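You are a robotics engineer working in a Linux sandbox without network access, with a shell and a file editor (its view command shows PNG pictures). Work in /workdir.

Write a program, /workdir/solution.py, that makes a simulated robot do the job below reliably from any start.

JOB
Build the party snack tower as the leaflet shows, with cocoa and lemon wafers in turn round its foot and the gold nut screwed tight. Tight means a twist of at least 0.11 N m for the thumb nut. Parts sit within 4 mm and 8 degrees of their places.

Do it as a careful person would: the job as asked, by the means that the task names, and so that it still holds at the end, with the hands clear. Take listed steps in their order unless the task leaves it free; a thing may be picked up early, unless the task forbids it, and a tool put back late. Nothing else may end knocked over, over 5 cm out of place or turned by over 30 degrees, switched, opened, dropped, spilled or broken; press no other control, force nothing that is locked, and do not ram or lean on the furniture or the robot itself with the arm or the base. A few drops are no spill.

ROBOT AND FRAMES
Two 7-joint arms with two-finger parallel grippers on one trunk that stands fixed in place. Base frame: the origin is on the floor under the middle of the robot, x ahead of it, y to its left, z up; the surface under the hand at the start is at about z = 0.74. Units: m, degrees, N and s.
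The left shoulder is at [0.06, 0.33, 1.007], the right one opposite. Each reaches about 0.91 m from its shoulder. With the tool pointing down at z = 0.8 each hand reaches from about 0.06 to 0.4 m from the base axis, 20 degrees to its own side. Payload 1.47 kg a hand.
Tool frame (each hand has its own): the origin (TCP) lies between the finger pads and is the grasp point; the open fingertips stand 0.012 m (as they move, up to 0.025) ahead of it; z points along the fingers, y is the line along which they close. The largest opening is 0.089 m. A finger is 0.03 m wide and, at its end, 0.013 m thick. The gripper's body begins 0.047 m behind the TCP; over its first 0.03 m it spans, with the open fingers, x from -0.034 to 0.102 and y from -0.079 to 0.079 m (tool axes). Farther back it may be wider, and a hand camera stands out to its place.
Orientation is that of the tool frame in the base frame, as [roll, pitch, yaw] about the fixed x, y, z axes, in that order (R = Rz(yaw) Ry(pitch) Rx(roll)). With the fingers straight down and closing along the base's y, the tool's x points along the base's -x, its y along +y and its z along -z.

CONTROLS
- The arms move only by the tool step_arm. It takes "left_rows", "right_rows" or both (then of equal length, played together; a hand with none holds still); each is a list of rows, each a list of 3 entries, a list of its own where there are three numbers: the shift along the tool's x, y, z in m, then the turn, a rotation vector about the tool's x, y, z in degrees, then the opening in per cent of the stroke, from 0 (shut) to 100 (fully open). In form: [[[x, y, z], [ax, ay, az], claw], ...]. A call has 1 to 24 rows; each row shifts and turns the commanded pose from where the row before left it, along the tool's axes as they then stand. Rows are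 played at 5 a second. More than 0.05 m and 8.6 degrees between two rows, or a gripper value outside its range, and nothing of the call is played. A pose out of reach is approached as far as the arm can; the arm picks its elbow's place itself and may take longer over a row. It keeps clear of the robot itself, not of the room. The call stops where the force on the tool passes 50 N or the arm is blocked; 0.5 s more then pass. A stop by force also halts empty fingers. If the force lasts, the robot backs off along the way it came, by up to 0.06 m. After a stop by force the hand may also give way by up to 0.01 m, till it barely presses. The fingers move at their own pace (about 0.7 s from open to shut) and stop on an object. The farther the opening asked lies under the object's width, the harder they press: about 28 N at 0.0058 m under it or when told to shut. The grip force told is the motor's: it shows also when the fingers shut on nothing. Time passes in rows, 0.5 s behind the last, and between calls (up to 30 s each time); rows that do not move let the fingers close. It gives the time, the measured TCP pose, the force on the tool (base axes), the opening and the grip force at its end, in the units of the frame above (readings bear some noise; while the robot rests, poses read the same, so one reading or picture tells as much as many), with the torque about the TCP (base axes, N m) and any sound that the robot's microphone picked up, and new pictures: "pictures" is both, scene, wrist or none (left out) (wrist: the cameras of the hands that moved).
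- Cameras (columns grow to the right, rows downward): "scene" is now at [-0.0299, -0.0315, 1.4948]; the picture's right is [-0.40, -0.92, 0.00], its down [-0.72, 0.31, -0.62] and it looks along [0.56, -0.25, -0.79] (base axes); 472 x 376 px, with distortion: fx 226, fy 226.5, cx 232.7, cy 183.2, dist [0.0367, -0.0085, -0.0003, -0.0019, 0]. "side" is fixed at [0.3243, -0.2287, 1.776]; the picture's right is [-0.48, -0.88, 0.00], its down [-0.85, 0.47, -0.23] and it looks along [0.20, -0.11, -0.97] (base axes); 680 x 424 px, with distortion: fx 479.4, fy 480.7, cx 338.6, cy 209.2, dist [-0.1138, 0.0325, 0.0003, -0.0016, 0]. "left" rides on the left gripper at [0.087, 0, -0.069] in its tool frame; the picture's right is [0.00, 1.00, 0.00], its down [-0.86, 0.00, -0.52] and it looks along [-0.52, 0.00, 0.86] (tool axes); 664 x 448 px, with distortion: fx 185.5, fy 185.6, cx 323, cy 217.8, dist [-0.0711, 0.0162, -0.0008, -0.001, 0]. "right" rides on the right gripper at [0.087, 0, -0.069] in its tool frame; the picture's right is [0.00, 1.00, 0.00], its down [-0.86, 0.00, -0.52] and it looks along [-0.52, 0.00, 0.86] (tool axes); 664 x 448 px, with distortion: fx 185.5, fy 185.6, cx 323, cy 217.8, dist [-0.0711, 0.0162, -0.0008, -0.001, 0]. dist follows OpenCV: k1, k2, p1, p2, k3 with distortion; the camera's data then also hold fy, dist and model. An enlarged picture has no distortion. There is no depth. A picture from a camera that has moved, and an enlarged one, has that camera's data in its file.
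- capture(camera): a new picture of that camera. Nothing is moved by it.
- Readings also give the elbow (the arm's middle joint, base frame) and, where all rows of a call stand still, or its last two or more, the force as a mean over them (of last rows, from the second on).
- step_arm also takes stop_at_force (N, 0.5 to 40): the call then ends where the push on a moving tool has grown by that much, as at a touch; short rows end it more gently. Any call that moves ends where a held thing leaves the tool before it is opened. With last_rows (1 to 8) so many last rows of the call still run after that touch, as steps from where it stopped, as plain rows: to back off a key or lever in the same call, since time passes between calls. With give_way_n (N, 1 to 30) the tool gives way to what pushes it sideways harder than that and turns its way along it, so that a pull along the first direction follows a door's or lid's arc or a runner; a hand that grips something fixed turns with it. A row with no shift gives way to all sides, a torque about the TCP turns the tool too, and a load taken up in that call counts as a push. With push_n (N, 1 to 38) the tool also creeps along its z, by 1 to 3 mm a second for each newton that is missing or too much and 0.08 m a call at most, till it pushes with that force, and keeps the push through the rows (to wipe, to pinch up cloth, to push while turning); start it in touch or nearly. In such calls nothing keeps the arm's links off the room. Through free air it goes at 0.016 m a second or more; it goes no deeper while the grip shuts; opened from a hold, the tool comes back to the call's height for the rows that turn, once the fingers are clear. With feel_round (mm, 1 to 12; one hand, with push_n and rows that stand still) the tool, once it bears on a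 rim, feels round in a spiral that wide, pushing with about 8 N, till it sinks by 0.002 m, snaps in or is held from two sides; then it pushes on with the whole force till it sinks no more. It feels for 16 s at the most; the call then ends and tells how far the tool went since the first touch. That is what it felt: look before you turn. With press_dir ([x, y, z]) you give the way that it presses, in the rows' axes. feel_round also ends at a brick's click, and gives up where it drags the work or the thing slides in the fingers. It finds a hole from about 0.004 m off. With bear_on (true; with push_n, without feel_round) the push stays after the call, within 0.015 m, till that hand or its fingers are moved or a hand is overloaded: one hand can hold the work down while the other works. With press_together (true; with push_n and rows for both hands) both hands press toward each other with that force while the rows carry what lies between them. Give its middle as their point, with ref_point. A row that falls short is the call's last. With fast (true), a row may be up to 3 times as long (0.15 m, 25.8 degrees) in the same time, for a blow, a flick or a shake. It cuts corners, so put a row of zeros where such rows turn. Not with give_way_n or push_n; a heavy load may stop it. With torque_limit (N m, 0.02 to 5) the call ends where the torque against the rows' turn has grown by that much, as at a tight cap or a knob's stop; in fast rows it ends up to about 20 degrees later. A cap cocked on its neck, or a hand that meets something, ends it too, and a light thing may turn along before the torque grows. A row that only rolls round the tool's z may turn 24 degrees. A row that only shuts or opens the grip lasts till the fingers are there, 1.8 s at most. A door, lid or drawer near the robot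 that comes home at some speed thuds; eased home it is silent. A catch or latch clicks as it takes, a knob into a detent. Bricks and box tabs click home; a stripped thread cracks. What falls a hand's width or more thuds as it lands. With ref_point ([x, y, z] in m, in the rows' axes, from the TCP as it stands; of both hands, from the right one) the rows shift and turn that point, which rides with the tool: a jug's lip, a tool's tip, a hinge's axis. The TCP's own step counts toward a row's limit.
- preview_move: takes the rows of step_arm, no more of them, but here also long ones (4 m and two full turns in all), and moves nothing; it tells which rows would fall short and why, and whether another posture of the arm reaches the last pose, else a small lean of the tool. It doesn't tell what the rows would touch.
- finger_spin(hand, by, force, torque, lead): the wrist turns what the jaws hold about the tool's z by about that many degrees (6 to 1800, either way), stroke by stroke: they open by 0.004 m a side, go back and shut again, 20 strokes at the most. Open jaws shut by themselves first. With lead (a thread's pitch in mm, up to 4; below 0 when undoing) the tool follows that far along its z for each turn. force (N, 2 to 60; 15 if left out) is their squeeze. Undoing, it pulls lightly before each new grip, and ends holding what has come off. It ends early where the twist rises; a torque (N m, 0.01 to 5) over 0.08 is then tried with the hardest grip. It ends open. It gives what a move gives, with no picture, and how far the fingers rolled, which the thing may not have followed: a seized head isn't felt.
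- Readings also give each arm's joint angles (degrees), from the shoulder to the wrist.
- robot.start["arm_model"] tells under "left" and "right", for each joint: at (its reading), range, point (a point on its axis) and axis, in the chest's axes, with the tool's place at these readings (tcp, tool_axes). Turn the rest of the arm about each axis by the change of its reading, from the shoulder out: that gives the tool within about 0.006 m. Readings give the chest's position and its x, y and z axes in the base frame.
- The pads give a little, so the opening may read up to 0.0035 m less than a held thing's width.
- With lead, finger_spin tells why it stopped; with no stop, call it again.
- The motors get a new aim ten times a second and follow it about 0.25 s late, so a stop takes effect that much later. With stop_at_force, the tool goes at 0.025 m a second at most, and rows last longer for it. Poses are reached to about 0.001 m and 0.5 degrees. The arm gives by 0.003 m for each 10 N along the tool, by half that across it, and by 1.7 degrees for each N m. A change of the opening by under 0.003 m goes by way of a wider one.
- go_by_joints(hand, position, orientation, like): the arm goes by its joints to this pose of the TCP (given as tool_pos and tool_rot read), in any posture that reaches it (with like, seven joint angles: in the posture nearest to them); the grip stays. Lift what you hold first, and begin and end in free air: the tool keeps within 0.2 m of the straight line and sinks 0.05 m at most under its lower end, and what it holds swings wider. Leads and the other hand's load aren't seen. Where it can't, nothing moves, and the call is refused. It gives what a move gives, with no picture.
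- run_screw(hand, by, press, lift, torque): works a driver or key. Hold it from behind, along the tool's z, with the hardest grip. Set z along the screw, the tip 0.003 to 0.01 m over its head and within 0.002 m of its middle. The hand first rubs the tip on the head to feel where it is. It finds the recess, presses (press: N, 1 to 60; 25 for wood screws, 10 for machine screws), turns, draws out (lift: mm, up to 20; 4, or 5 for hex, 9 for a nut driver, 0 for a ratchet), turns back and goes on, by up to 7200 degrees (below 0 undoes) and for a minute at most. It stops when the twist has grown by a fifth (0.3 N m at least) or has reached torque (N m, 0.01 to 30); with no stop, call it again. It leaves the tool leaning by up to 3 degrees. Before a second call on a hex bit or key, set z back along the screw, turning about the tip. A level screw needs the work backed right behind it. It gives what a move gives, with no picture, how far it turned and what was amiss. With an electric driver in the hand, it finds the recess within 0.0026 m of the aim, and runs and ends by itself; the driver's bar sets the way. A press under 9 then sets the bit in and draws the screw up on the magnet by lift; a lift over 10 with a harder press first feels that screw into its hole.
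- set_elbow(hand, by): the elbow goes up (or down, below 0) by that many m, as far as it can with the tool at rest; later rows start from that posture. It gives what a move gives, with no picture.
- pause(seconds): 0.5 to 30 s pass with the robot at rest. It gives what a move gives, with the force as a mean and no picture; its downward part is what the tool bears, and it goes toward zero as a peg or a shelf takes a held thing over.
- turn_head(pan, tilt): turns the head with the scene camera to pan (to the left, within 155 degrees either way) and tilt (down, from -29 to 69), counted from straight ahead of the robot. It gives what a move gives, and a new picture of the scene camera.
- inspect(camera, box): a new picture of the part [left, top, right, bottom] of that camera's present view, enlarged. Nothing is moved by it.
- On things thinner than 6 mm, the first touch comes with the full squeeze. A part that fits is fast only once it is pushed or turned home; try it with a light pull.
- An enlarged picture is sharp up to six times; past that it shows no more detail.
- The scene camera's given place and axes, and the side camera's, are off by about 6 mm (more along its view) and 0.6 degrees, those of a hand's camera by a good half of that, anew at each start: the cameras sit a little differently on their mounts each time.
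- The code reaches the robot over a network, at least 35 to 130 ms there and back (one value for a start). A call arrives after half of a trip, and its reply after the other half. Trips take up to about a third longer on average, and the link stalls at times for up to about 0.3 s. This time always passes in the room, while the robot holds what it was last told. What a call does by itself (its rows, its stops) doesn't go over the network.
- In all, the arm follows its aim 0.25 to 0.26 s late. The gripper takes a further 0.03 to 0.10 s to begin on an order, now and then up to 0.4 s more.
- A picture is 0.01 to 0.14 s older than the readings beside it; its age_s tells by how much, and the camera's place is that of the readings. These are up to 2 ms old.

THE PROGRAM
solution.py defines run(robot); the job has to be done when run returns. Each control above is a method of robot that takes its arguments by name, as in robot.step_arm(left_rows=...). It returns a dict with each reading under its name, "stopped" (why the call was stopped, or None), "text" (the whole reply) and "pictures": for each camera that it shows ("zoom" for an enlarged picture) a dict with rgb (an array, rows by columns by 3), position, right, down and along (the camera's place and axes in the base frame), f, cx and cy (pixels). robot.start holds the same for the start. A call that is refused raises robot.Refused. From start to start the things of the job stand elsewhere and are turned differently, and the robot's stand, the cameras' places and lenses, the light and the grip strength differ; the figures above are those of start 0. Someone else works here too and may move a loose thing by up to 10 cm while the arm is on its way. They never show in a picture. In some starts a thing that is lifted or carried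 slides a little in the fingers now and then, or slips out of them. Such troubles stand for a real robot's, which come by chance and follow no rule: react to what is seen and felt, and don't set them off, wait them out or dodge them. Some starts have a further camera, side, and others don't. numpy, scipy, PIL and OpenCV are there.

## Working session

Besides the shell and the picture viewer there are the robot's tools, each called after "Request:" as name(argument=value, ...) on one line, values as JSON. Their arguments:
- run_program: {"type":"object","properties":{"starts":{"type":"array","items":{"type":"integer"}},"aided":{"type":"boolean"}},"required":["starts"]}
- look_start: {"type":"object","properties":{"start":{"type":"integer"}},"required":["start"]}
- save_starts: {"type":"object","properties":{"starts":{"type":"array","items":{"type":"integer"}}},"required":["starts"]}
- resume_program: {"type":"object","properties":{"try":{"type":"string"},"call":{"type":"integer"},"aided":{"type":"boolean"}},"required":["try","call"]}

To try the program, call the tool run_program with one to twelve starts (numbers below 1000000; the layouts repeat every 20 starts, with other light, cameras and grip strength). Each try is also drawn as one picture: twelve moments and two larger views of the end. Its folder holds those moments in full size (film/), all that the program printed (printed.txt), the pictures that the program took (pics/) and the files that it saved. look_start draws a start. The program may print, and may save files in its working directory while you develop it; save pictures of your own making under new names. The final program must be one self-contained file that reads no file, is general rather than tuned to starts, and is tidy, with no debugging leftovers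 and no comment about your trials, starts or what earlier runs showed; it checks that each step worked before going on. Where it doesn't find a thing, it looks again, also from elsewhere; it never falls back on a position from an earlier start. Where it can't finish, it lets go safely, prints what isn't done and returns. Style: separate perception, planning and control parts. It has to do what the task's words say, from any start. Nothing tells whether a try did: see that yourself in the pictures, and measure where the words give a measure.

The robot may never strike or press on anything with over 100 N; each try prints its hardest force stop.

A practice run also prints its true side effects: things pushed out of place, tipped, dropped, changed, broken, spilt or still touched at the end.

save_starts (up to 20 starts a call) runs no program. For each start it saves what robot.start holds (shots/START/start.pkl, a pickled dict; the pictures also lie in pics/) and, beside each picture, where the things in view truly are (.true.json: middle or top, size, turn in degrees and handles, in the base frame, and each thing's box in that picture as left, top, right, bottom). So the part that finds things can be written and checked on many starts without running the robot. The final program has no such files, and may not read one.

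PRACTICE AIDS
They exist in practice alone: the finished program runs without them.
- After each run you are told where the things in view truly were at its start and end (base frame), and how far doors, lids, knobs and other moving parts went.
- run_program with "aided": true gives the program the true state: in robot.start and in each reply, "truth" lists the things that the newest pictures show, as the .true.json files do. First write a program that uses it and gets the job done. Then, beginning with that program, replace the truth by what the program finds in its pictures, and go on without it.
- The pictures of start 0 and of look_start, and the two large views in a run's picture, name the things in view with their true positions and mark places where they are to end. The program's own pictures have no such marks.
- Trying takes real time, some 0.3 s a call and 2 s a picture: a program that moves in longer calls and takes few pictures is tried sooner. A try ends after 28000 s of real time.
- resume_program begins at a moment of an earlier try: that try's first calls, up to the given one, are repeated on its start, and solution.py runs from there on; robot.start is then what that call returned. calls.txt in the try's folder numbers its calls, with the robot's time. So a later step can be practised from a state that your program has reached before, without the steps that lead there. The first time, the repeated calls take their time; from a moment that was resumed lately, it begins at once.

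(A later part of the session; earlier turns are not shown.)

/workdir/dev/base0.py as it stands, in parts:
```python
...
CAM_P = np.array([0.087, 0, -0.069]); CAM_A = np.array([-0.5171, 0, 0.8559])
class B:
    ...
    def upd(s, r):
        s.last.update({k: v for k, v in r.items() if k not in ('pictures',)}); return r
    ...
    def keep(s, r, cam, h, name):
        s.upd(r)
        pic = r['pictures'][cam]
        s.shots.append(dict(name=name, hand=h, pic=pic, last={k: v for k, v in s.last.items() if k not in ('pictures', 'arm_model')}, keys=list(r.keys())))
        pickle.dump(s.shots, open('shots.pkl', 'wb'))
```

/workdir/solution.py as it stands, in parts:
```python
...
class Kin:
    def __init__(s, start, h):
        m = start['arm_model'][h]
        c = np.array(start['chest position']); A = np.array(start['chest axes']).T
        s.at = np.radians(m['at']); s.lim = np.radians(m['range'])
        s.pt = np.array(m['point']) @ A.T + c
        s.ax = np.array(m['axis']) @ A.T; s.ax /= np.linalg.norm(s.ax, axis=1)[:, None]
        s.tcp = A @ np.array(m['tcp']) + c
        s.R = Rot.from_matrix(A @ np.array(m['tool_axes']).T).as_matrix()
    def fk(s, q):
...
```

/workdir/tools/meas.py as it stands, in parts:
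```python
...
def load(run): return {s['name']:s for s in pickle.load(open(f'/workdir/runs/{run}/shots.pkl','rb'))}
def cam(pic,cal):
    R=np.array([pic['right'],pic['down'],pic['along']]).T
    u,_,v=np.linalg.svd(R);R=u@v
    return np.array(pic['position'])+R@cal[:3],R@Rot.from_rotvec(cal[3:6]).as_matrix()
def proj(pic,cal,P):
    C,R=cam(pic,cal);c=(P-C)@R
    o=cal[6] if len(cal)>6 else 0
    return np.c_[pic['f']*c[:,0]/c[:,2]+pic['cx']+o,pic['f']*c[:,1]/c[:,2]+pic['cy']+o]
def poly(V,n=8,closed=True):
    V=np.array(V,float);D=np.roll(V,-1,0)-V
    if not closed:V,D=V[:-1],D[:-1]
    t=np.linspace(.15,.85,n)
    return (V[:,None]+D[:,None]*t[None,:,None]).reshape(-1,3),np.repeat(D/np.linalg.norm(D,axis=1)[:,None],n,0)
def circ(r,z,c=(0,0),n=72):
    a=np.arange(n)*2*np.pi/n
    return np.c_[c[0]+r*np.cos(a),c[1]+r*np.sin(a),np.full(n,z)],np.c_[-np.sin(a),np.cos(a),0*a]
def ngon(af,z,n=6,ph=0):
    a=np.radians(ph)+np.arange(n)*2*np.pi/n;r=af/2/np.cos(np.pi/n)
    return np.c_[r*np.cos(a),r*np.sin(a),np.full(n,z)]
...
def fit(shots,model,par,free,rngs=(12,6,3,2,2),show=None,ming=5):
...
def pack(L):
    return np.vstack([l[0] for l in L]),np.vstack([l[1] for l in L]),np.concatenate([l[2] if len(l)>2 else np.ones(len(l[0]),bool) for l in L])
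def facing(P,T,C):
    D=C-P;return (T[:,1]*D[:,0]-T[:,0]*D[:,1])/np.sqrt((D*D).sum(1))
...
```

View /workdir/view/a.png

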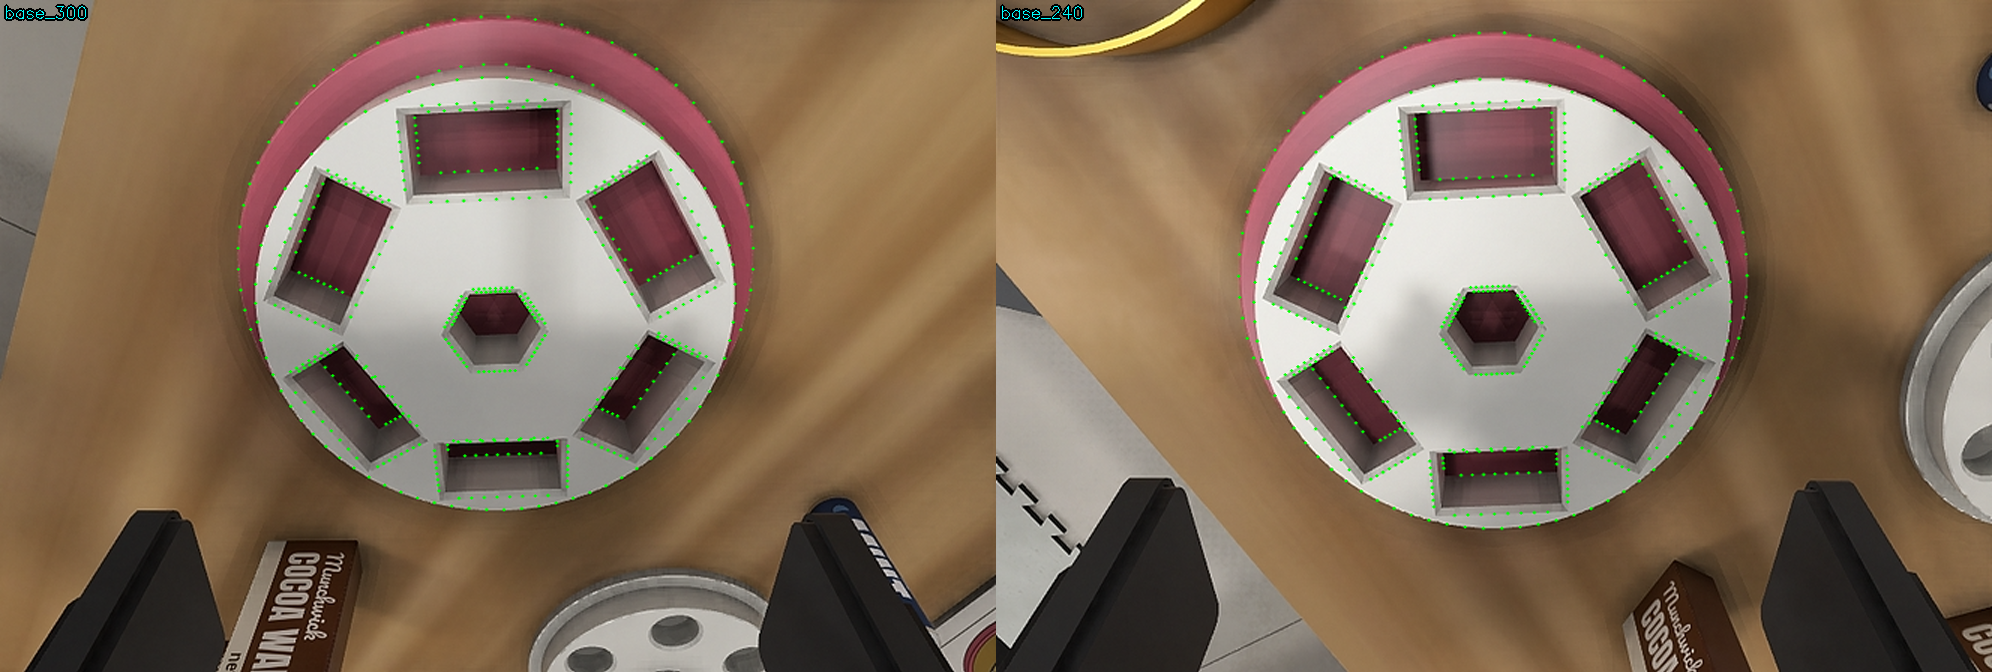

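```bash
cd /workdir/tools; cat > meas2.py <<'E'
from meas import *
import meas
A=load('004_start0');B=load('005_start0');c=pickle.load(open('/workdir/view/cal1.pkl','rb'));cal={k:c[k] for k in['r%d'%i for i in range(7)]}
CAL=np.array([cal['r%d'%i] for i in range(7)])
def tri(obs):
    M=0;b=0
    for s,uv in obs:
        C,R=cam(s['pic'],CAL);p=s['pic'];d=R@[(uv[0]-p['cx']+.5)/p['f'],(uv[1]-p['cy']+.5)/p['f'],1];d/=np.linalg.norm(d);N=np.eye(3)-np.outer(d,d);M=M+N;b=b+N@C
    return np.linalg.solve(M,b)
def sil(r,z0,z1,C,n=10):
    d=np.hypot(*C[:2]);a=np.arctan2(C[1],C[0]);h=np.arccos(min(1,r/d))
    return [poly([[r*np.cos(t),r*np.sin(t),z0],[r*np.cos(t),r*np.sin(t),z1]],n,False) for t in(a-h,a+h)]
def near(e,C,m=.1): return e[0],e[1],facing(e[0],e[1],C)>m
def far(e,C,m=.1): return e[0],e[1],facing(e[0],e[1],C)<-m
def tier(p,C):
    L=[circ(p['rb'],p['hb']),near(circ(p['rb'],p['hf']),C,.2),near(circ(p['rf'],p['hf2']),C,-.05),far(circ(p['rh'],p['h']),C,-1),near(circ(p['rh'],p['hb']),C,.2),poly(ngon(p['af'],p['h']))]
    for k in range(6):
        cc=p['pr']*np.array([np.cos(np.pi/2+k*np.pi/3),np.sin(np.pi/2+k*np.pi/3)])
        L+=[near(circ(p['ph'],p['hb']-p['cd'],cc,24),C,0),far(circ(p['ph']+p['ch'],p['hb'],cc,24),C,0)]
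    return pack(L)
def hexv(af,z0,z1,C,n=6,ph=0):
    V=ngon(af,0,n,ph);L=[]
    for i in range(n):
        f=[((C-V[i])*(V[i]+V[(i+j)%n])).sum()>0 for j in(-1,1)]
        P,T=poly([V[i]+[0,0,z0],V[i]+[0,0,z1]],12,False);L.append((P,T,np.full(12,f[0]!=f[1] or (n==6 and f[0]))))
    return L
def post(p,C):
    return pack(hexv(p['a1'],.04,p['h1'],C)+hexv(p['a2'],p['h1']+.003,p['h2'],C)+[near(poly(ngon(p['a1'],p['h1'])),C),near(poly(ngon(p['a2'],p['h1'])),C),near(poly(ngon(p['a2'],p['h2'])),C),near(circ(p['rs'],p['h2'],n=24),C,.3),circ(p['rt'],.173,n=24)]+sil(p['rs'],p['h2']+.002,.17,C))
def nut(p,C):
    return pack([poly(ngon(p['af'],p['h'],12),4),near(poly(ngon(p['af'],p['h1'],12),4),C,.2),near(circ(p['rn'],0),C,.2),circ(p['ri'],p['h'],n=24),near(circ(p['ri2'],p['h']-p['ri']+p['ri2'],n=24),C)]+sil(p['rn'],0.001,p['h1']-.005,C)+hexv(p['af'],p['h1'],p['h'],C,12))
def collar(p,C):
    return pack([circ(p['ro'],p['h']),circ(p['ri'],p['h']),near(circ(p['ro'],0),C,.2),far(circ(p['ri'],0),C,.2)])
def star(p,C):
    a=np.pi/2+np.arange(10)*np.pi/5;r=np.array([p['ro'],p['ri']]*5);L=[]
    for sg in(1,-1):
        V=np.c_[r*np.cos(a),np.full(10,sg*p['t']/2),r*np.sin(a)];P,T=poly(V,6);N=np.cross(T,[0,1,0]);N*=np.sign((N*P).sum(1))[:,None]
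        L.append((P,T,(C[1]*sg>0)|(((C-P)*N).sum(1)>0.03)))
    return pack(L+sil(p['rs'],-.04,-.024,C))
if __name__=='__main__':
    w=sys.argv[1]
    if w=='tier':
        S=[A[k] for k in A if k.startswith('tier')]
        p=dict(cal,x=.674,y=-.372,z=.74,yaw=np.radians(-90),rb=.057,hb=.018,hf=.004,hf2=.004,rf=.063,rh=.016,h=.026,af=.0166,pr=.042,ph=.0105,ch=.0015,cd=.0015)
        p=fit(S,tier,p,['x','y','rb','hb','pr','rh'],(8,6,5))
        p=fit(S,tier,p,['x','y','yaw','rb','hb','hf','hf2','rf','rh','h','af','pr','ph','ch'],(5,4,3,2,2),show=4,ming=3)
    if w=='post':
        S=[B[k] for k in B if k.startswith('post')]
        p=dict(cal,x=.69,y=-.485,z=.745,yaw=np.radians(-90),a1=.024,a2=.016,h1=.135,h2=.158,rs=.004,rt=.003)
        print(tri([(B['post_30'],(328,125)),(B['post_70'],(328,585-448))]),tri([(B['post_30'],(328,226)),(B['post_70'],(330,680-448)),(B['post_-70'],(997-664,680-448))]))
        p=fit(S,post,p,['x','y','h1','h2','a1','a2'],(10,8,6),ming=3)
        p=fit(S,post,p,['x','y','yaw','h1','h2','a1','a2','rs','rt','z'],(5,4,3,2,2),show=4,ming=3)
    if w=='nut':
        S=[B[k] for k in B if k.startswith('nut')]
        from sheet import sheet
        c=[]
        for s in S:
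            m=s['pic']['rgb'].astype(int);k=(m[...,0]>150)&(m[...,1]>.72*m[...,0])&(m[...,2]<.45*m[...,0]);k[:100]=0;k[:,:200]=0;k[:,450:]=0
            n,l,st,ce=cv2.connectedComponentsWithStats(k.astype(np.uint8));c.append((s,ce[1+st[1:,4].argmax()]))
        q=tri(c);print(q)
        p=dict(cal,x=q[0],y=q[1],z=.74,yaw=0,af=.028,h=q[2]-.74,h1=.018,rn=.011,ri=.0055,ri2=.004)
        p=fit(S,nut,p,['x','y','h','af','rn','h1'],(12,10,8,6),ming=3)
        p=fit(S,nut,p,['x','y','yaw','h','af','rn','h1','ri','ri2'],(5,4,4,3,2,2),show=3,ming=3)
    if w=='small':
        S=[B[k] for k in B if k.startswith('small')]
        p=dict(cal,x=.645,y=-.02,z=.74,yaw=0,ro=.06,ri=.058,h=.03)
        best=[]
        for s in S:
            m=s['pic']['rgb'].astype(np.float32);best.append(cv2.GaussianBlur(((m[...,1]>.7*m[...,0])&(m[...,2]<.48*m[...,0])&(m[...,0]>130)).astype(np.float32),(0,0),2))
        def sc(v):
            P=circ(v[2],.74+v[3],v[:2])[0];t=0
            for s,m in zip(S,best):
                u=proj(s['pic'],CAL,P).astype(np.float32);t+=cv2.remap(m,u[None,:,0],u[None,:,1],1).mean()
            return -t
        from scipy.optimize import differential_evolution as de
        v=de(sc,[(.6,.7),(-.06,.02),(.05,.07),(.02,.04)],maxiter=40,popsize=12,seed=1).x;print(v)
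        p.update(x=v[0],y=v[1],ro=v[2]+.001,ri=v[2]-.001,h=v[3])
        p=fit(S,collar,p,['x','y','h','ro','ri'],(3,3,2,2),show=3,ming=3)
        S=[B[k] for k in ('base_300','base_240','base_180','base_120','base_60','base_90')]+[A[k] for k in ('base_top2','base_0','base_70')]
        p.update(x=.479,y=-.045,ro=.0765,ri=.0745,h=.034)
        p=fit(S,collar,p,['x','y','h','ro','ri'],(3,3,2,2),ming=3)
    if w=='star':
        S=[B['star_30'],B['star_70'],B['star_-70'],A['star_0'],A['star_40'],A['star_-40']]
        c=[]
        q=tri([(B['star_30'],(1635-1328,222)),(A['star_0'],(1632-1328,240)),(A['star_40'],(1613-1328,668-448))]);print(q)
        p=dict(cal,x=.69,y=q[1],z=q[2],yaw=np.radians(-90),ro=.025,ri=.011,t=.008,rs=.004)
        p=fit(S,star,p,['x','y','z','ro','ri'],(14,10,8,6))
        p=fit(S,star,p,['x','y','z','ro','ri','t','rs','yaw','tx','ty'],(6,5,4,3,2,2),show=4)
E
export OMP_NUM_THREADS=1; for w in tier post nut small star; do echo $w; python3 meas2.py $w; cp ../view/a.png ../view/$w.png; done; python3 -c "
import cv2,numpy as np
L=[cv2.imread('../view/%s.png'%w)[:672] for w in 'tier post nut small star'.split()]
L=[np.hstack([l[:,200:800],l[:,1196:1796]]) for l in L]+[np.zeros((672,1200,3),np.uint8)]
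cv2.imwrite('../view/a.png',cv2.resize(np.vstack([np.hstack(L[i:i+2]) for i in (0,2,4)]),None,fx=.8,fy=.8,interpolation=cv2.INTER_AREA))"
```

```text
tier
{'x': 673.79, 'y': -372.4, 'rb': 57.51, 'hb': 17.5, 'pr': 41.78, 'rh': 15.82}
med res [0.52, 1.33, 0.82, 1.25]
{'x': 674.14, 'y': -372.35, 'yaw': -90.14, 'rb': 57.67, 'hb': 17.2, 'hf': 4.51, 'hf2': 4.05, 'rf': 63.64, 'rh': 15.84, 'h': 24.98, 'af': 16.87, 'pr': 41.81, 'ph': 10.36, 'ch': 1.82}
med res [0.29, 0.95, 0.36, 0.61]
post
[ 0.68955747 -0.48634242  0.87520713] [ 0.69045269 -0.4850163   0.90354546]
{'x': 690.31, 'y': -484.83, 'h1': 134.96, 'h2': 158.02, 'a1': 23.94, 'a2': 15.82}
med res [0.8, 0.9, 0.53]
{'x': 690.32, 'y': -484.81, 'yaw': -89.79, 'h1': 135.76, 'h2': 158.71, 'a1': 24.0, 'a2': 15.85, 'rs': 3.85, 'rt': 2.91, 'z': 744.26}
med res [0.38, 0.68, 0.32]
nut
[ 0.68482047 -0.13709666  0.76731669]
{'x': 683.73, 'y': -138.28, 'h': 30.66, 'af': 29.11, 'rn': 11.45, 'h1': 16.42}
med res [2.62, 1.01, 2.04]
{'x': 683.63, 'y': -138.25, 'yaw': -1.48, 'h': 30.74, 'af': 29.34, 'rn': 11.54, 'h1': 16.72, 'ri': 5.52, 'ri2': 4.18}
med res [1.0, 0.51, 0.96]
small
[ 0.65937879 -0.00905043  0.06010651  0.02960985]
{'x': 659.31, 'y': -9.11, 'h': 29.57, 'ro': 61.1, 'ri': 59.06}
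med res [0.16, 0.18, 0.14]
{'x': 479.89, 'y': -45.7, 'h': 33.74, 'ro': 76.03, 'ri': 74.07}
med res [nan, 0.31, 0.14, 0.44, 0.11, nan, 0.13, 0.9, 0.22]
star
[ 0.68878292 -0.5519658   0.80755916]
{'x': 690.21, 'y': -549.42, 'z': 806.37, 'ro': 23.76, 'ri': 11.87}
med res [0.85, 0.49, 0.55, 0.94, 0.82, 0.48]
{'x': 690.2, 'y': -549.35, 'z': 806.44, 'ro': 23.8, 'ri': 11.89, 't': 7.9, 'rs': 3.98, 'yaw': -89.92, 'tx': -0.06, 'ty': -0.06}
med res [0.48, 0.41, 0.32, 1.08, 0.44, 0.36]
numpy/_core/fromnumeric.py:3860: RuntimeWarning: Mean of empty slice.
  return _methods._mean(a, axis=axis, dtype=dtype,
numpy/_core/_methods.py:144: RuntimeWarning: invalid value encountered in scalar divide
  ret = ret.dtype.type(ret / rcount)
```

View /workdir/view/a.png

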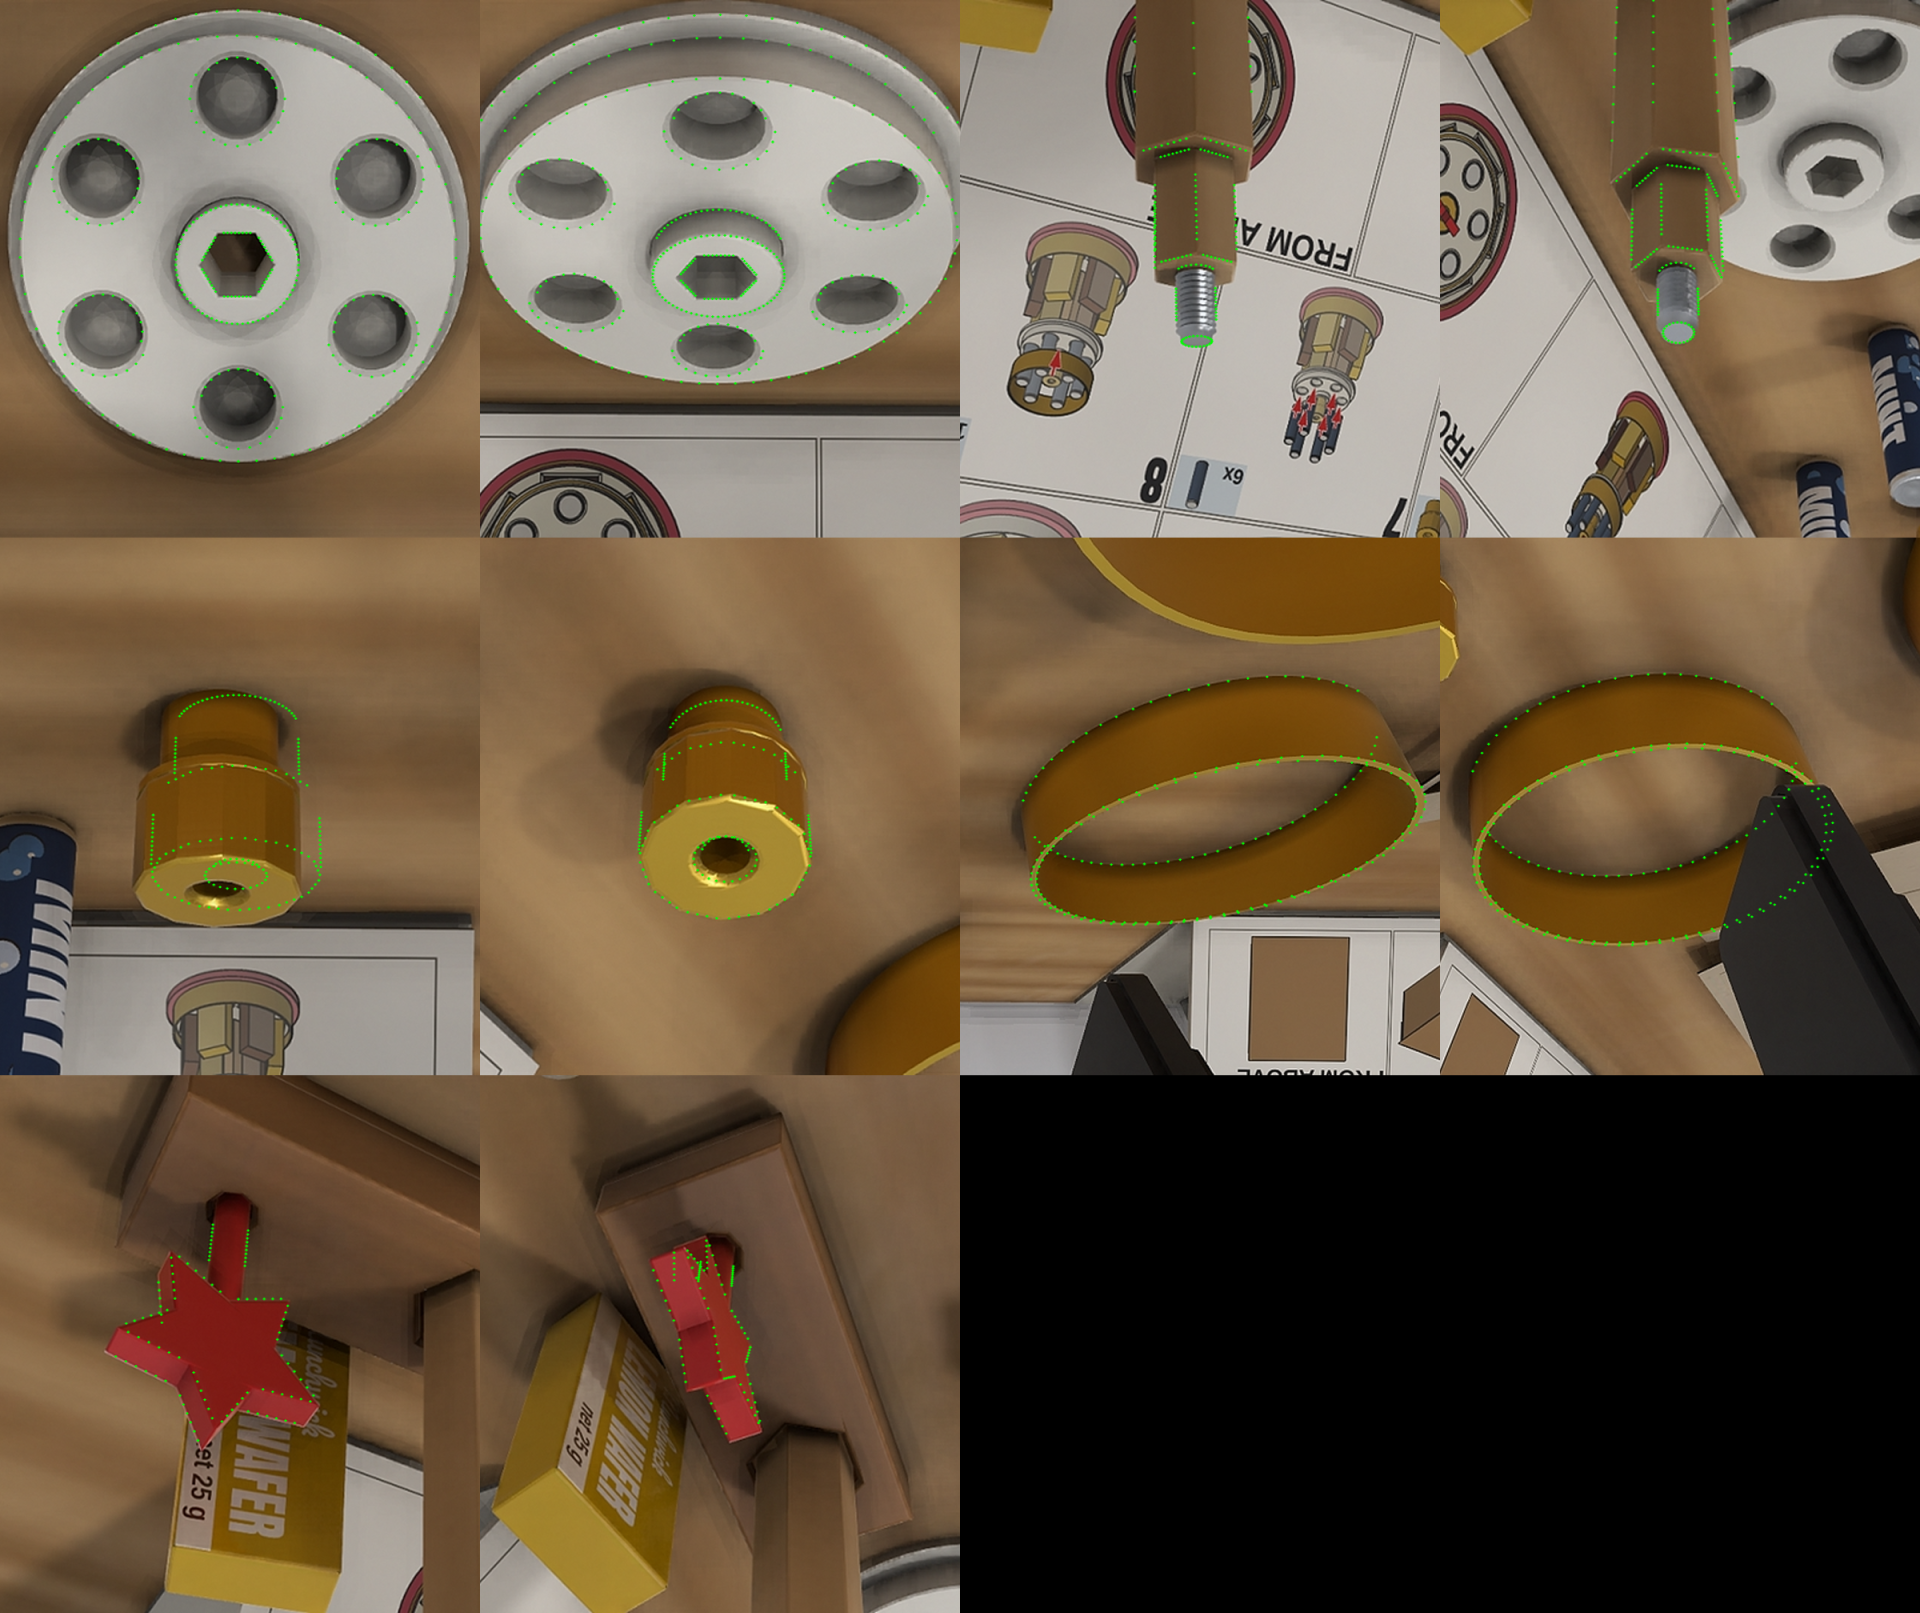

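```bash
cd /workdir/tools; cat > meas3.py <<'E'
from meas2 import *
S=[B[k] for k in B if k.startswith('nut')]
c=[]
for s in S:
    m=s['pic']['rgb'].astype(int).sum(2).astype(np.float32);m=cv2.GaussianBlur(m,(0,0),4)-cv2.GaussianBlur(m,(0,0),25);m[:230]=0;m[330:]=0;m[:,:280]=0;m[:,380:]=0
    v,u=np.unravel_index(m.argmin(),m.shape);c.append((s,(u,v)));print(u,v)
q=tri(c);print(q)
p=dict(cal,x=q[0],y=q[1],z=.74,yaw=0,af=.029,h=q[2]-.74+.002,h1=.015,rn=.011,ri=.0055,ri2=.004)
p=fit(S,nut,p,['x','y','h','af','rn','h1'],(8,8,6),ming=3)
p=fit(S,nut,p,['x','y','yaw','h','af','rn','h1','ri','ri2'],(5,4,4,3,2,2),show=2,ming=3)
def holder(p,C):
    V=lambda z:[[i*p['a'],j*p['b'],z] for i,j in((1,-1),(1,1),(-1,1),(-1,-1))]
    return pack([poly(V(p['h']),16),near(poly(V(0),16),C)])
S=[B['holder_30'],B['holder_70'],B['holder_-70'],A['holder_0'],A['holder_40'],B['star_30'],B['star_70']]
p=dict(cal,x=.69,y=-.515,z=.74,yaw=0,a=.021,b=.055,h=.02)
p=fit(S,holder,p,['x','y','a','b','h'],(14,10,8,6,4,3,2))
# gripper
def on(s,uv,n,P0):
    C,R=cam(s['pic'],np.zeros(6));p=s['pic'];d=R@[(uv[0]-p['cx']+.5)/p['f'],(uv[1]-p['cy']+.5)/p['f'],1]
    Rt=Rot.from_euler('xyz',s['last']['right_tool_rot'],degrees=True).as_matrix();T=np.array(s['last']['right_tool_pos']);C=Rt.T@(C-T);d=Rt.T@d
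    return np.round(1000*(C+d*(P0-C[n])/d[n]))
for name,pts in(('gx_100',[(240,64),(222,66),(208,82),(205,150),(175,190),(148,240),(222,283),(225,205),(250,181),(420,64),(515,240)]),('gx_0',[(331,40),(318,40),(305,56),(303,125),(268,165),(280,182)])):
    print(name,[tuple(on(B[name],u,0,-.012 if u[1]<150 else 0)) for u in pts])
print([tuple(on(B['gx_100'],u,0,-.055)) for u in[(292,308),(371,405)]])
print([tuple(on(B['gy'],u,1,0)) for u in[(247,148),(315,148),(184,212),(184,292),(222,212),(431,184),(463,228),(402,203),(434,250),(340,298),(216,370),(343,370)]])
E
python3 meas3.py 2>&1 | sed 's/np.float64//g'
```

```text
318 292
340 259
308 265
[ 0.68109095 -0.14114516  0.7735741 ]
{'x': 681.72, 'y': -141.56, 'h': 34.98, 'af': 28.71, 'rn': 11.09, 'h1': 15.24}
med res [0.78, 0.69, 0.62]
{'x': 681.68, 'y': -141.54, 'yaw': -2.99, 'h': 34.86, 'af': 28.78, 'rn': 11.07, 'h1': 15.25, 'ri': 5.39, 'ri2': 4.19}
med res [0.59, 0.37, 0.33]
{'x': 690.53, 'y': -514.37, 'a': 23.73, 'b': 54.51, 'h': 23.31}
med res [0.19, 0.32, 1.16, 0.21, 1.15, 0.32, 0.21]
gx_100 [((-12.0), (42.0), (10.0)), ((-12.0), (51.0), (9.0)), ((-12.0), (57.0), (2.0)), ((0.0), (60.0), (-31.0)), ((0.0), (74.0), (-49.0)), ((0.0), (86.0), (-72.0)), ((0.0), (51.0), (-91.0)), ((0.0), (50.0), (-56.0)), ((0.0), (38.0), (-45.0)), ((-12.0), (-43.0), (10.0)), ((0.0), (-87.0), (-72.0))]
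gx_0 [((-12.0), (-1.0), (21.0)), ((-12.0), (6.0), (21.0)), ((-12.0), (12.0), (14.0)), ((-12.0), (12.0), (-18.0)), ((0.0), (30.0), (-38.0)), ((0.0), (24.0), (-46.0))]
[((-55.0), (15.0), (-83.0)), ((-55.0), (-16.0), (-119.0))]
[((-18.0), (0.0), (-45.0)), ((23.0), (0.0), (-45.0)), ((-56.0), (0.0), (-82.0)), ((-55.0), (0.0), (-126.0)), ((-33.0), (0.0), (-82.0)), ((93.0), (0.0), (-66.0)), ((111.0), (0.0), (-92.0)), ((75.0), (0.0), (-77.0)), ((93.0), (0.0), (-104.0)), ((37.0), (0.0), (-130.0)), ((-36.0), (0.0), (-169.0)), ((38.0), (0.0), (-169.0))]
```

View /workdir/view/a.png

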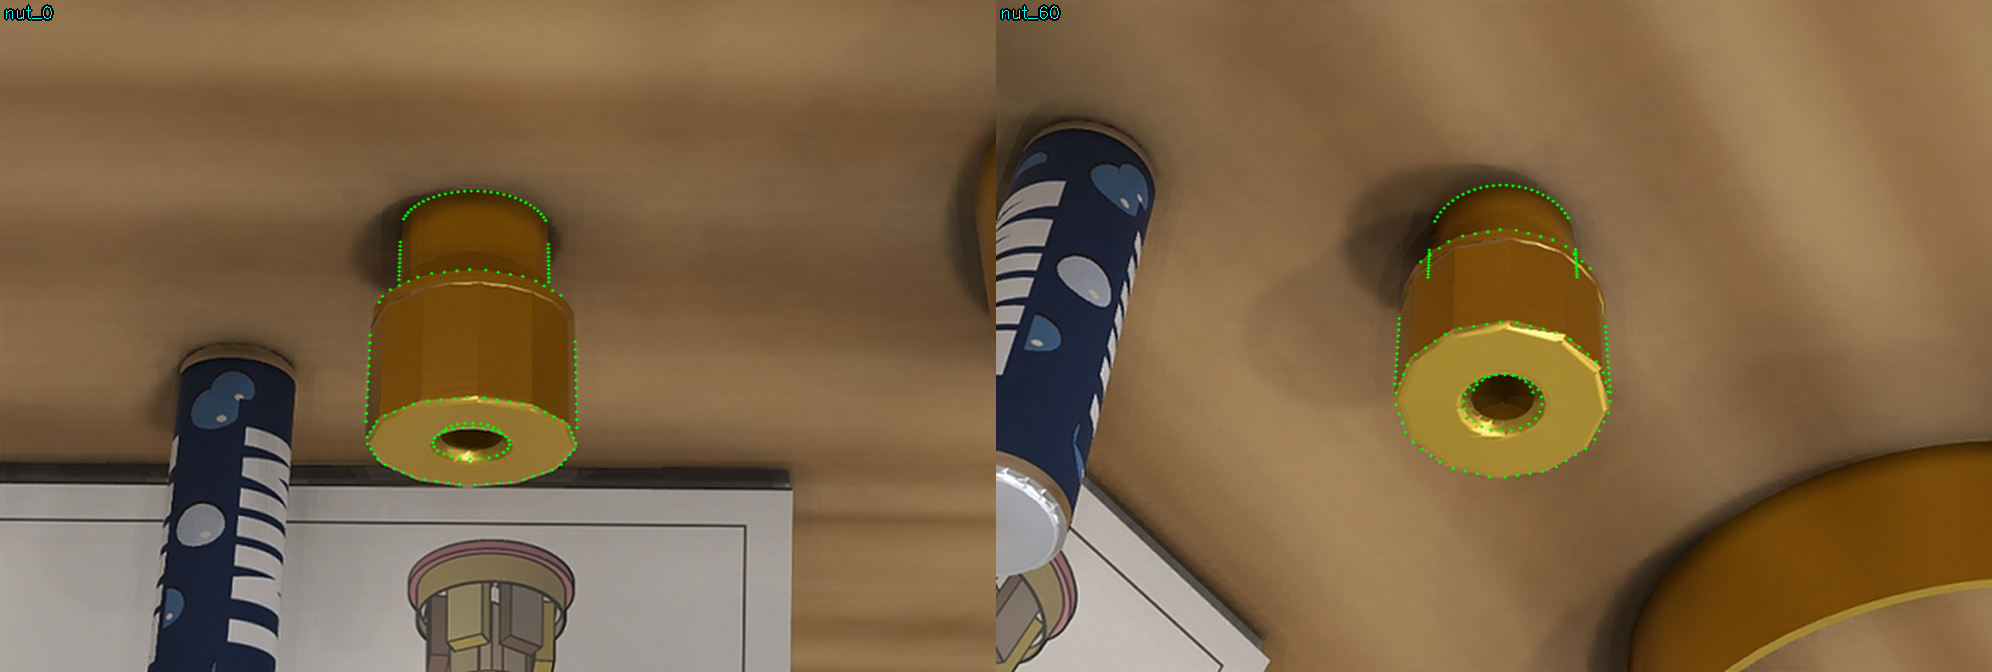

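```bash
cd /workdir; mkdir -p src
cat > src/a_geometry.py <<'E'
"""Builds the party snack tower with a two-armed robot.

The file has five parts: geometry and part models, perception, planning, control and the job itself.
Poses are 4 x 4 matrices in the robot's base frame; lengths are in metres and angles in degrees.
"""
import itertools

import cv2
import numpy as np
from scipy.spatial.transform import Rotation

# ======================================================================================================
# Geometry
# ======================================================================================================

X, Y, Z = np.eye(3)


def unit(vectors):
    return vectors / np.maximum(np.linalg.norm(vectors, axis=-1, keepdims=True), 1e-12)


def shift(x=0.0, y=0.0, z=0.0):
    pose = np.eye(4)
    pose[:3, 3] = x, y, z
    return pose


def turn(axis, degrees=1.0):
    pose = np.eye(4)
    pose[:3, :3] = Rotation.from_rotvec(np.radians(degrees) * np.asarray(axis, float)).as_matrix()
    return pose


def inverse(pose):
    return np.linalg.inv(pose)


def carry(pose, points):
    """Maps points by one pose or by a stack of poses."""
    return points @ np.swapaxes(pose[..., :3, :3], -1, -2) + pose[..., None, :3, 3]


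def twists(steps):
    """Poses for rows of [shift, rotation vector in radians]."""
    steps = np.atleast_2d(steps)
    poses = np.tile(np.eye(4), (len(steps), 1, 1))
    poses[:, :3, :3] = Rotation.from_rotvec(steps[:, 3:]).as_matrix()
    poses[:, :3, 3] = steps[:, :3]
    return poses


def rotation_between(first, second):
    """Rotation vector in degrees, in the first pose's axes, that turns it into the second."""
    return np.degrees(Rotation.from_matrix(first[:3, :3].T @ second[:3, :3]).as_rotvec())


def distance(first, second):
    return float(np.linalg.norm(first[:3, 3] - second[:3, 3]))


def blend(first, second, share):
    pose = first @ turn(rotation_between(first, second), share)
    pose[:3, 3] = first[:3, 3] + share * (second[:3, 3] - first[:3, 3])
    return pose


def heading(pose):
    return np.degrees(np.arctan2(pose[1, 0], pose[0, 0]))


def tilt(pose):
    return np.degrees(np.arccos(np.clip(pose[..., 2, 2], -1, 1)))


def upright(pose):
    return shift(*pose[:3, 3]) @ turn(Z, heading(pose))


def pointing_down(yaw=0.0, pitch=0.0):
    """Tool orientation with the fingers down; at yaw 0 the hand camera is on the robot's side."""
    return turn(Z, yaw) @ turn(Y, 180 + pitch)


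def polygon(radius, corners=36, centre=(0.0, 0.0), phase=0.0):
    angles = np.radians(phase) + np.arange(corners) * 2 * np.pi / corners
    return np.asarray(centre) + radius * np.c_[np.cos(angles), np.sin(angles)]


def hexagon(across_flats):
    return polygon(across_flats / np.sqrt(3), 6)


def rectangle(length, width, centre=(0.0, 0.0), angle=0.0):
    corners = np.array([[1, -1], [1, 1], [-1, 1], [-1, -1]]) * [length / 2, width / 2] + centre
    return corners @ turn(Z, angle)[:2, :2].T


E
cat > dev/kin.py <<'E'
class Kinematics:
    """Forward and inverse kinematics of one arm, with the elbow kept upright."""
    WRIST = 0.247

    def __init__(self, start, side):
        model = start["arm_model"][side]
        chest = shift(*start["chest position"])
        chest[:3, :3] = np.array(start["chest axes"]).T
        self.readings = np.radians(model["at"])
        self.points = carry(chest, np.array(model["point"]))
        self.axes = unit(np.array(model["axis"]) @ chest[:3, :3].T)
        self.tool = shift(*model["tcp"])
        self.tool[:3, :3] = Rotation.from_matrix(np.array(model["tool_axes"]).T).as_matrix()
        self.tool = chest @ self.tool
        self.shoulder = self.points[0]

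    def forward(self, joints):
        """Tool poses, and each joint's point and axis, for rows of joint angles in radians."""
        pose = np.tile(np.eye(4), (len(joints), 1, 1))
        points, axes = [], []
        for point, axis, angles in zip(self.points, self.axes, (joints - self.readings).T):
            points.append(pose[:, :3, :3] @ point + pose[:, :3, 3])
            axes.append(pose[:, :3, :3] @ axis)
            cross = np.cross(np.eye(3), axis)
            link = np.tile(np.eye(4), (len(joints), 1, 1))
            link[:, :3, :3] += np.sin(angles)[:, None, None] * cross + (1 - np.cos(angles))[:, None, None] * (cross @ cross)
            link[:, :3, 3] = point - link[:, :3, :3] @ point
            pose = pose @ link
        return pose @ self.tool, np.stack(points, 1), np.stack(axes, 1)

    def solve(self, tools):
        """Joint angles for a stack of tool poses, and how many degrees each stays inside the easy range."""
        goal, along = tools[:, :3, 3], tools[:, :3, 2]
        wrist = goal - self.WRIST * along - self.shoulder
        joints = np.tile(np.radians([0.0, 10, 0, 90, 0, 70, 0]), (len(tools), 1))
        joints[:, 0] = np.arctan2(wrist[:, 1], wrist[:, 0]) * np.sign(self.axes[0, 2])
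        free = [0, 1, 3, 4, 5]
        for _ in range(22):
            pose, points, axes = self.forward(joints)
            error = np.c_[goal - pose[:, :3, 3], 0.3 * (along - pose[:, :3, 2])]
            slopes = np.concatenate([np.cross(axes[:, free], pose[:, None, :3, 3] - points[:, free]),
                                     0.3 * np.cross(axes[:, free], pose[:, None, :3, 2])], 2)
            step = np.linalg.solve(slopes @ slopes.swapaxes(1, 2) + 1e-4 * np.eye(5), slopes @ error[..., None])[..., 0]
            joints[:, free] += step / np.maximum(1, np.abs(step).max(1, keepdims=True) / 0.35)
        have, want = pose[:, :3, 0], tools[:, :3, 0]
        joints[:, 6] = np.arctan2((np.cross(have, want) * axes[:, 6]).sum(1), (have * want).sum(1))
        low, high = np.array([[-130, -90, -90, 16, -110, 12, -172], [130, 90, 90, 165, 110, 150, 172]])
        margin = np.minimum(np.degrees(joints) - low, high - np.degrees(joints)).min(1)
        return joints, np.where(np.linalg.norm(error, axis=1) < 0.001, margin, -90.0)
E
cat src/a_geometry.py dev/base0.py dev/kin.py > solution.py; cat >> solution.py <<'E'
def go(b, h, T):
    q, m = Kinematics(b.r.start, h).solve(T[None])
    r = b.upd(b.r.go_by_joints(hand=h, position=list(T[:3,3]), orientation=list(Rot.from_matrix(T[:3,:3]).as_euler('xyz', degrees=True)), like=list(np.degrees(q[0]))))
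    return m
def run(robot):
    b = B(robot)
    go(b, 'left', shift(0.30, 0.30, 1.08) @ pointing_down(robot.start['left_joint angles'][6] * 0 + 90))
    for i, x in enumerate((0.33, 0.5, 0.67)):
        for y in (-0.5, -0.22, 0.06)[::1 - 2 * (i % 2)]:
            T = shift(x, y, 1.12) @ pointing_down(180, 20) @ shift(*-CAM_P)
            m = go(b, 'right', T)
            robot.pause(seconds=0.5)
            b.keep(robot.inspect(camera='right', box=[110, 0, 536, 287]), 'zoom', 'right', 's_%.2f_%.2f' % (x, y))
    pickle.dump({k: v for k, v in robot.start.items() if k != 'pictures'}, open('start.pkl', 'wb'))
    if abs(robot.start['left_tool_pos'][0] - 0.4591) < 0.0002:
        T = shift(0.45, -0.3, 1.0) @ pointing_down(90); go(b, 'right', T); aim = np.zeros(3)
        for d in [[0,0,0]]*3 + [[.0003,0,0]]*5 + [[-.0003,0,0]]*5 + [[0,0,.02]]*3 + [[0,.0003,0]]*4 + [[0,0,0]]*2 + [[0,0,.002]]*4 + [[0,0,-.068]]:
            n = 2 if abs(d[2]) > .05 else 1
            r = b.upd(robot.step_arm(right_rows=[[list(np.array(d) / n), [0,0,0], 100]] * n, pictures='none')); aim += d
            e = lambda: np.round(1000 * (T[:3,:3].T @ (b.pose('right')[0] - T[:3,3]) - aim), 1)
            e1 = e(); b.upd(robot.pause(seconds=0.5))
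            print(d, e1, e(), b.last['right_tool_rot'])
E
```

```text
(no output)
```

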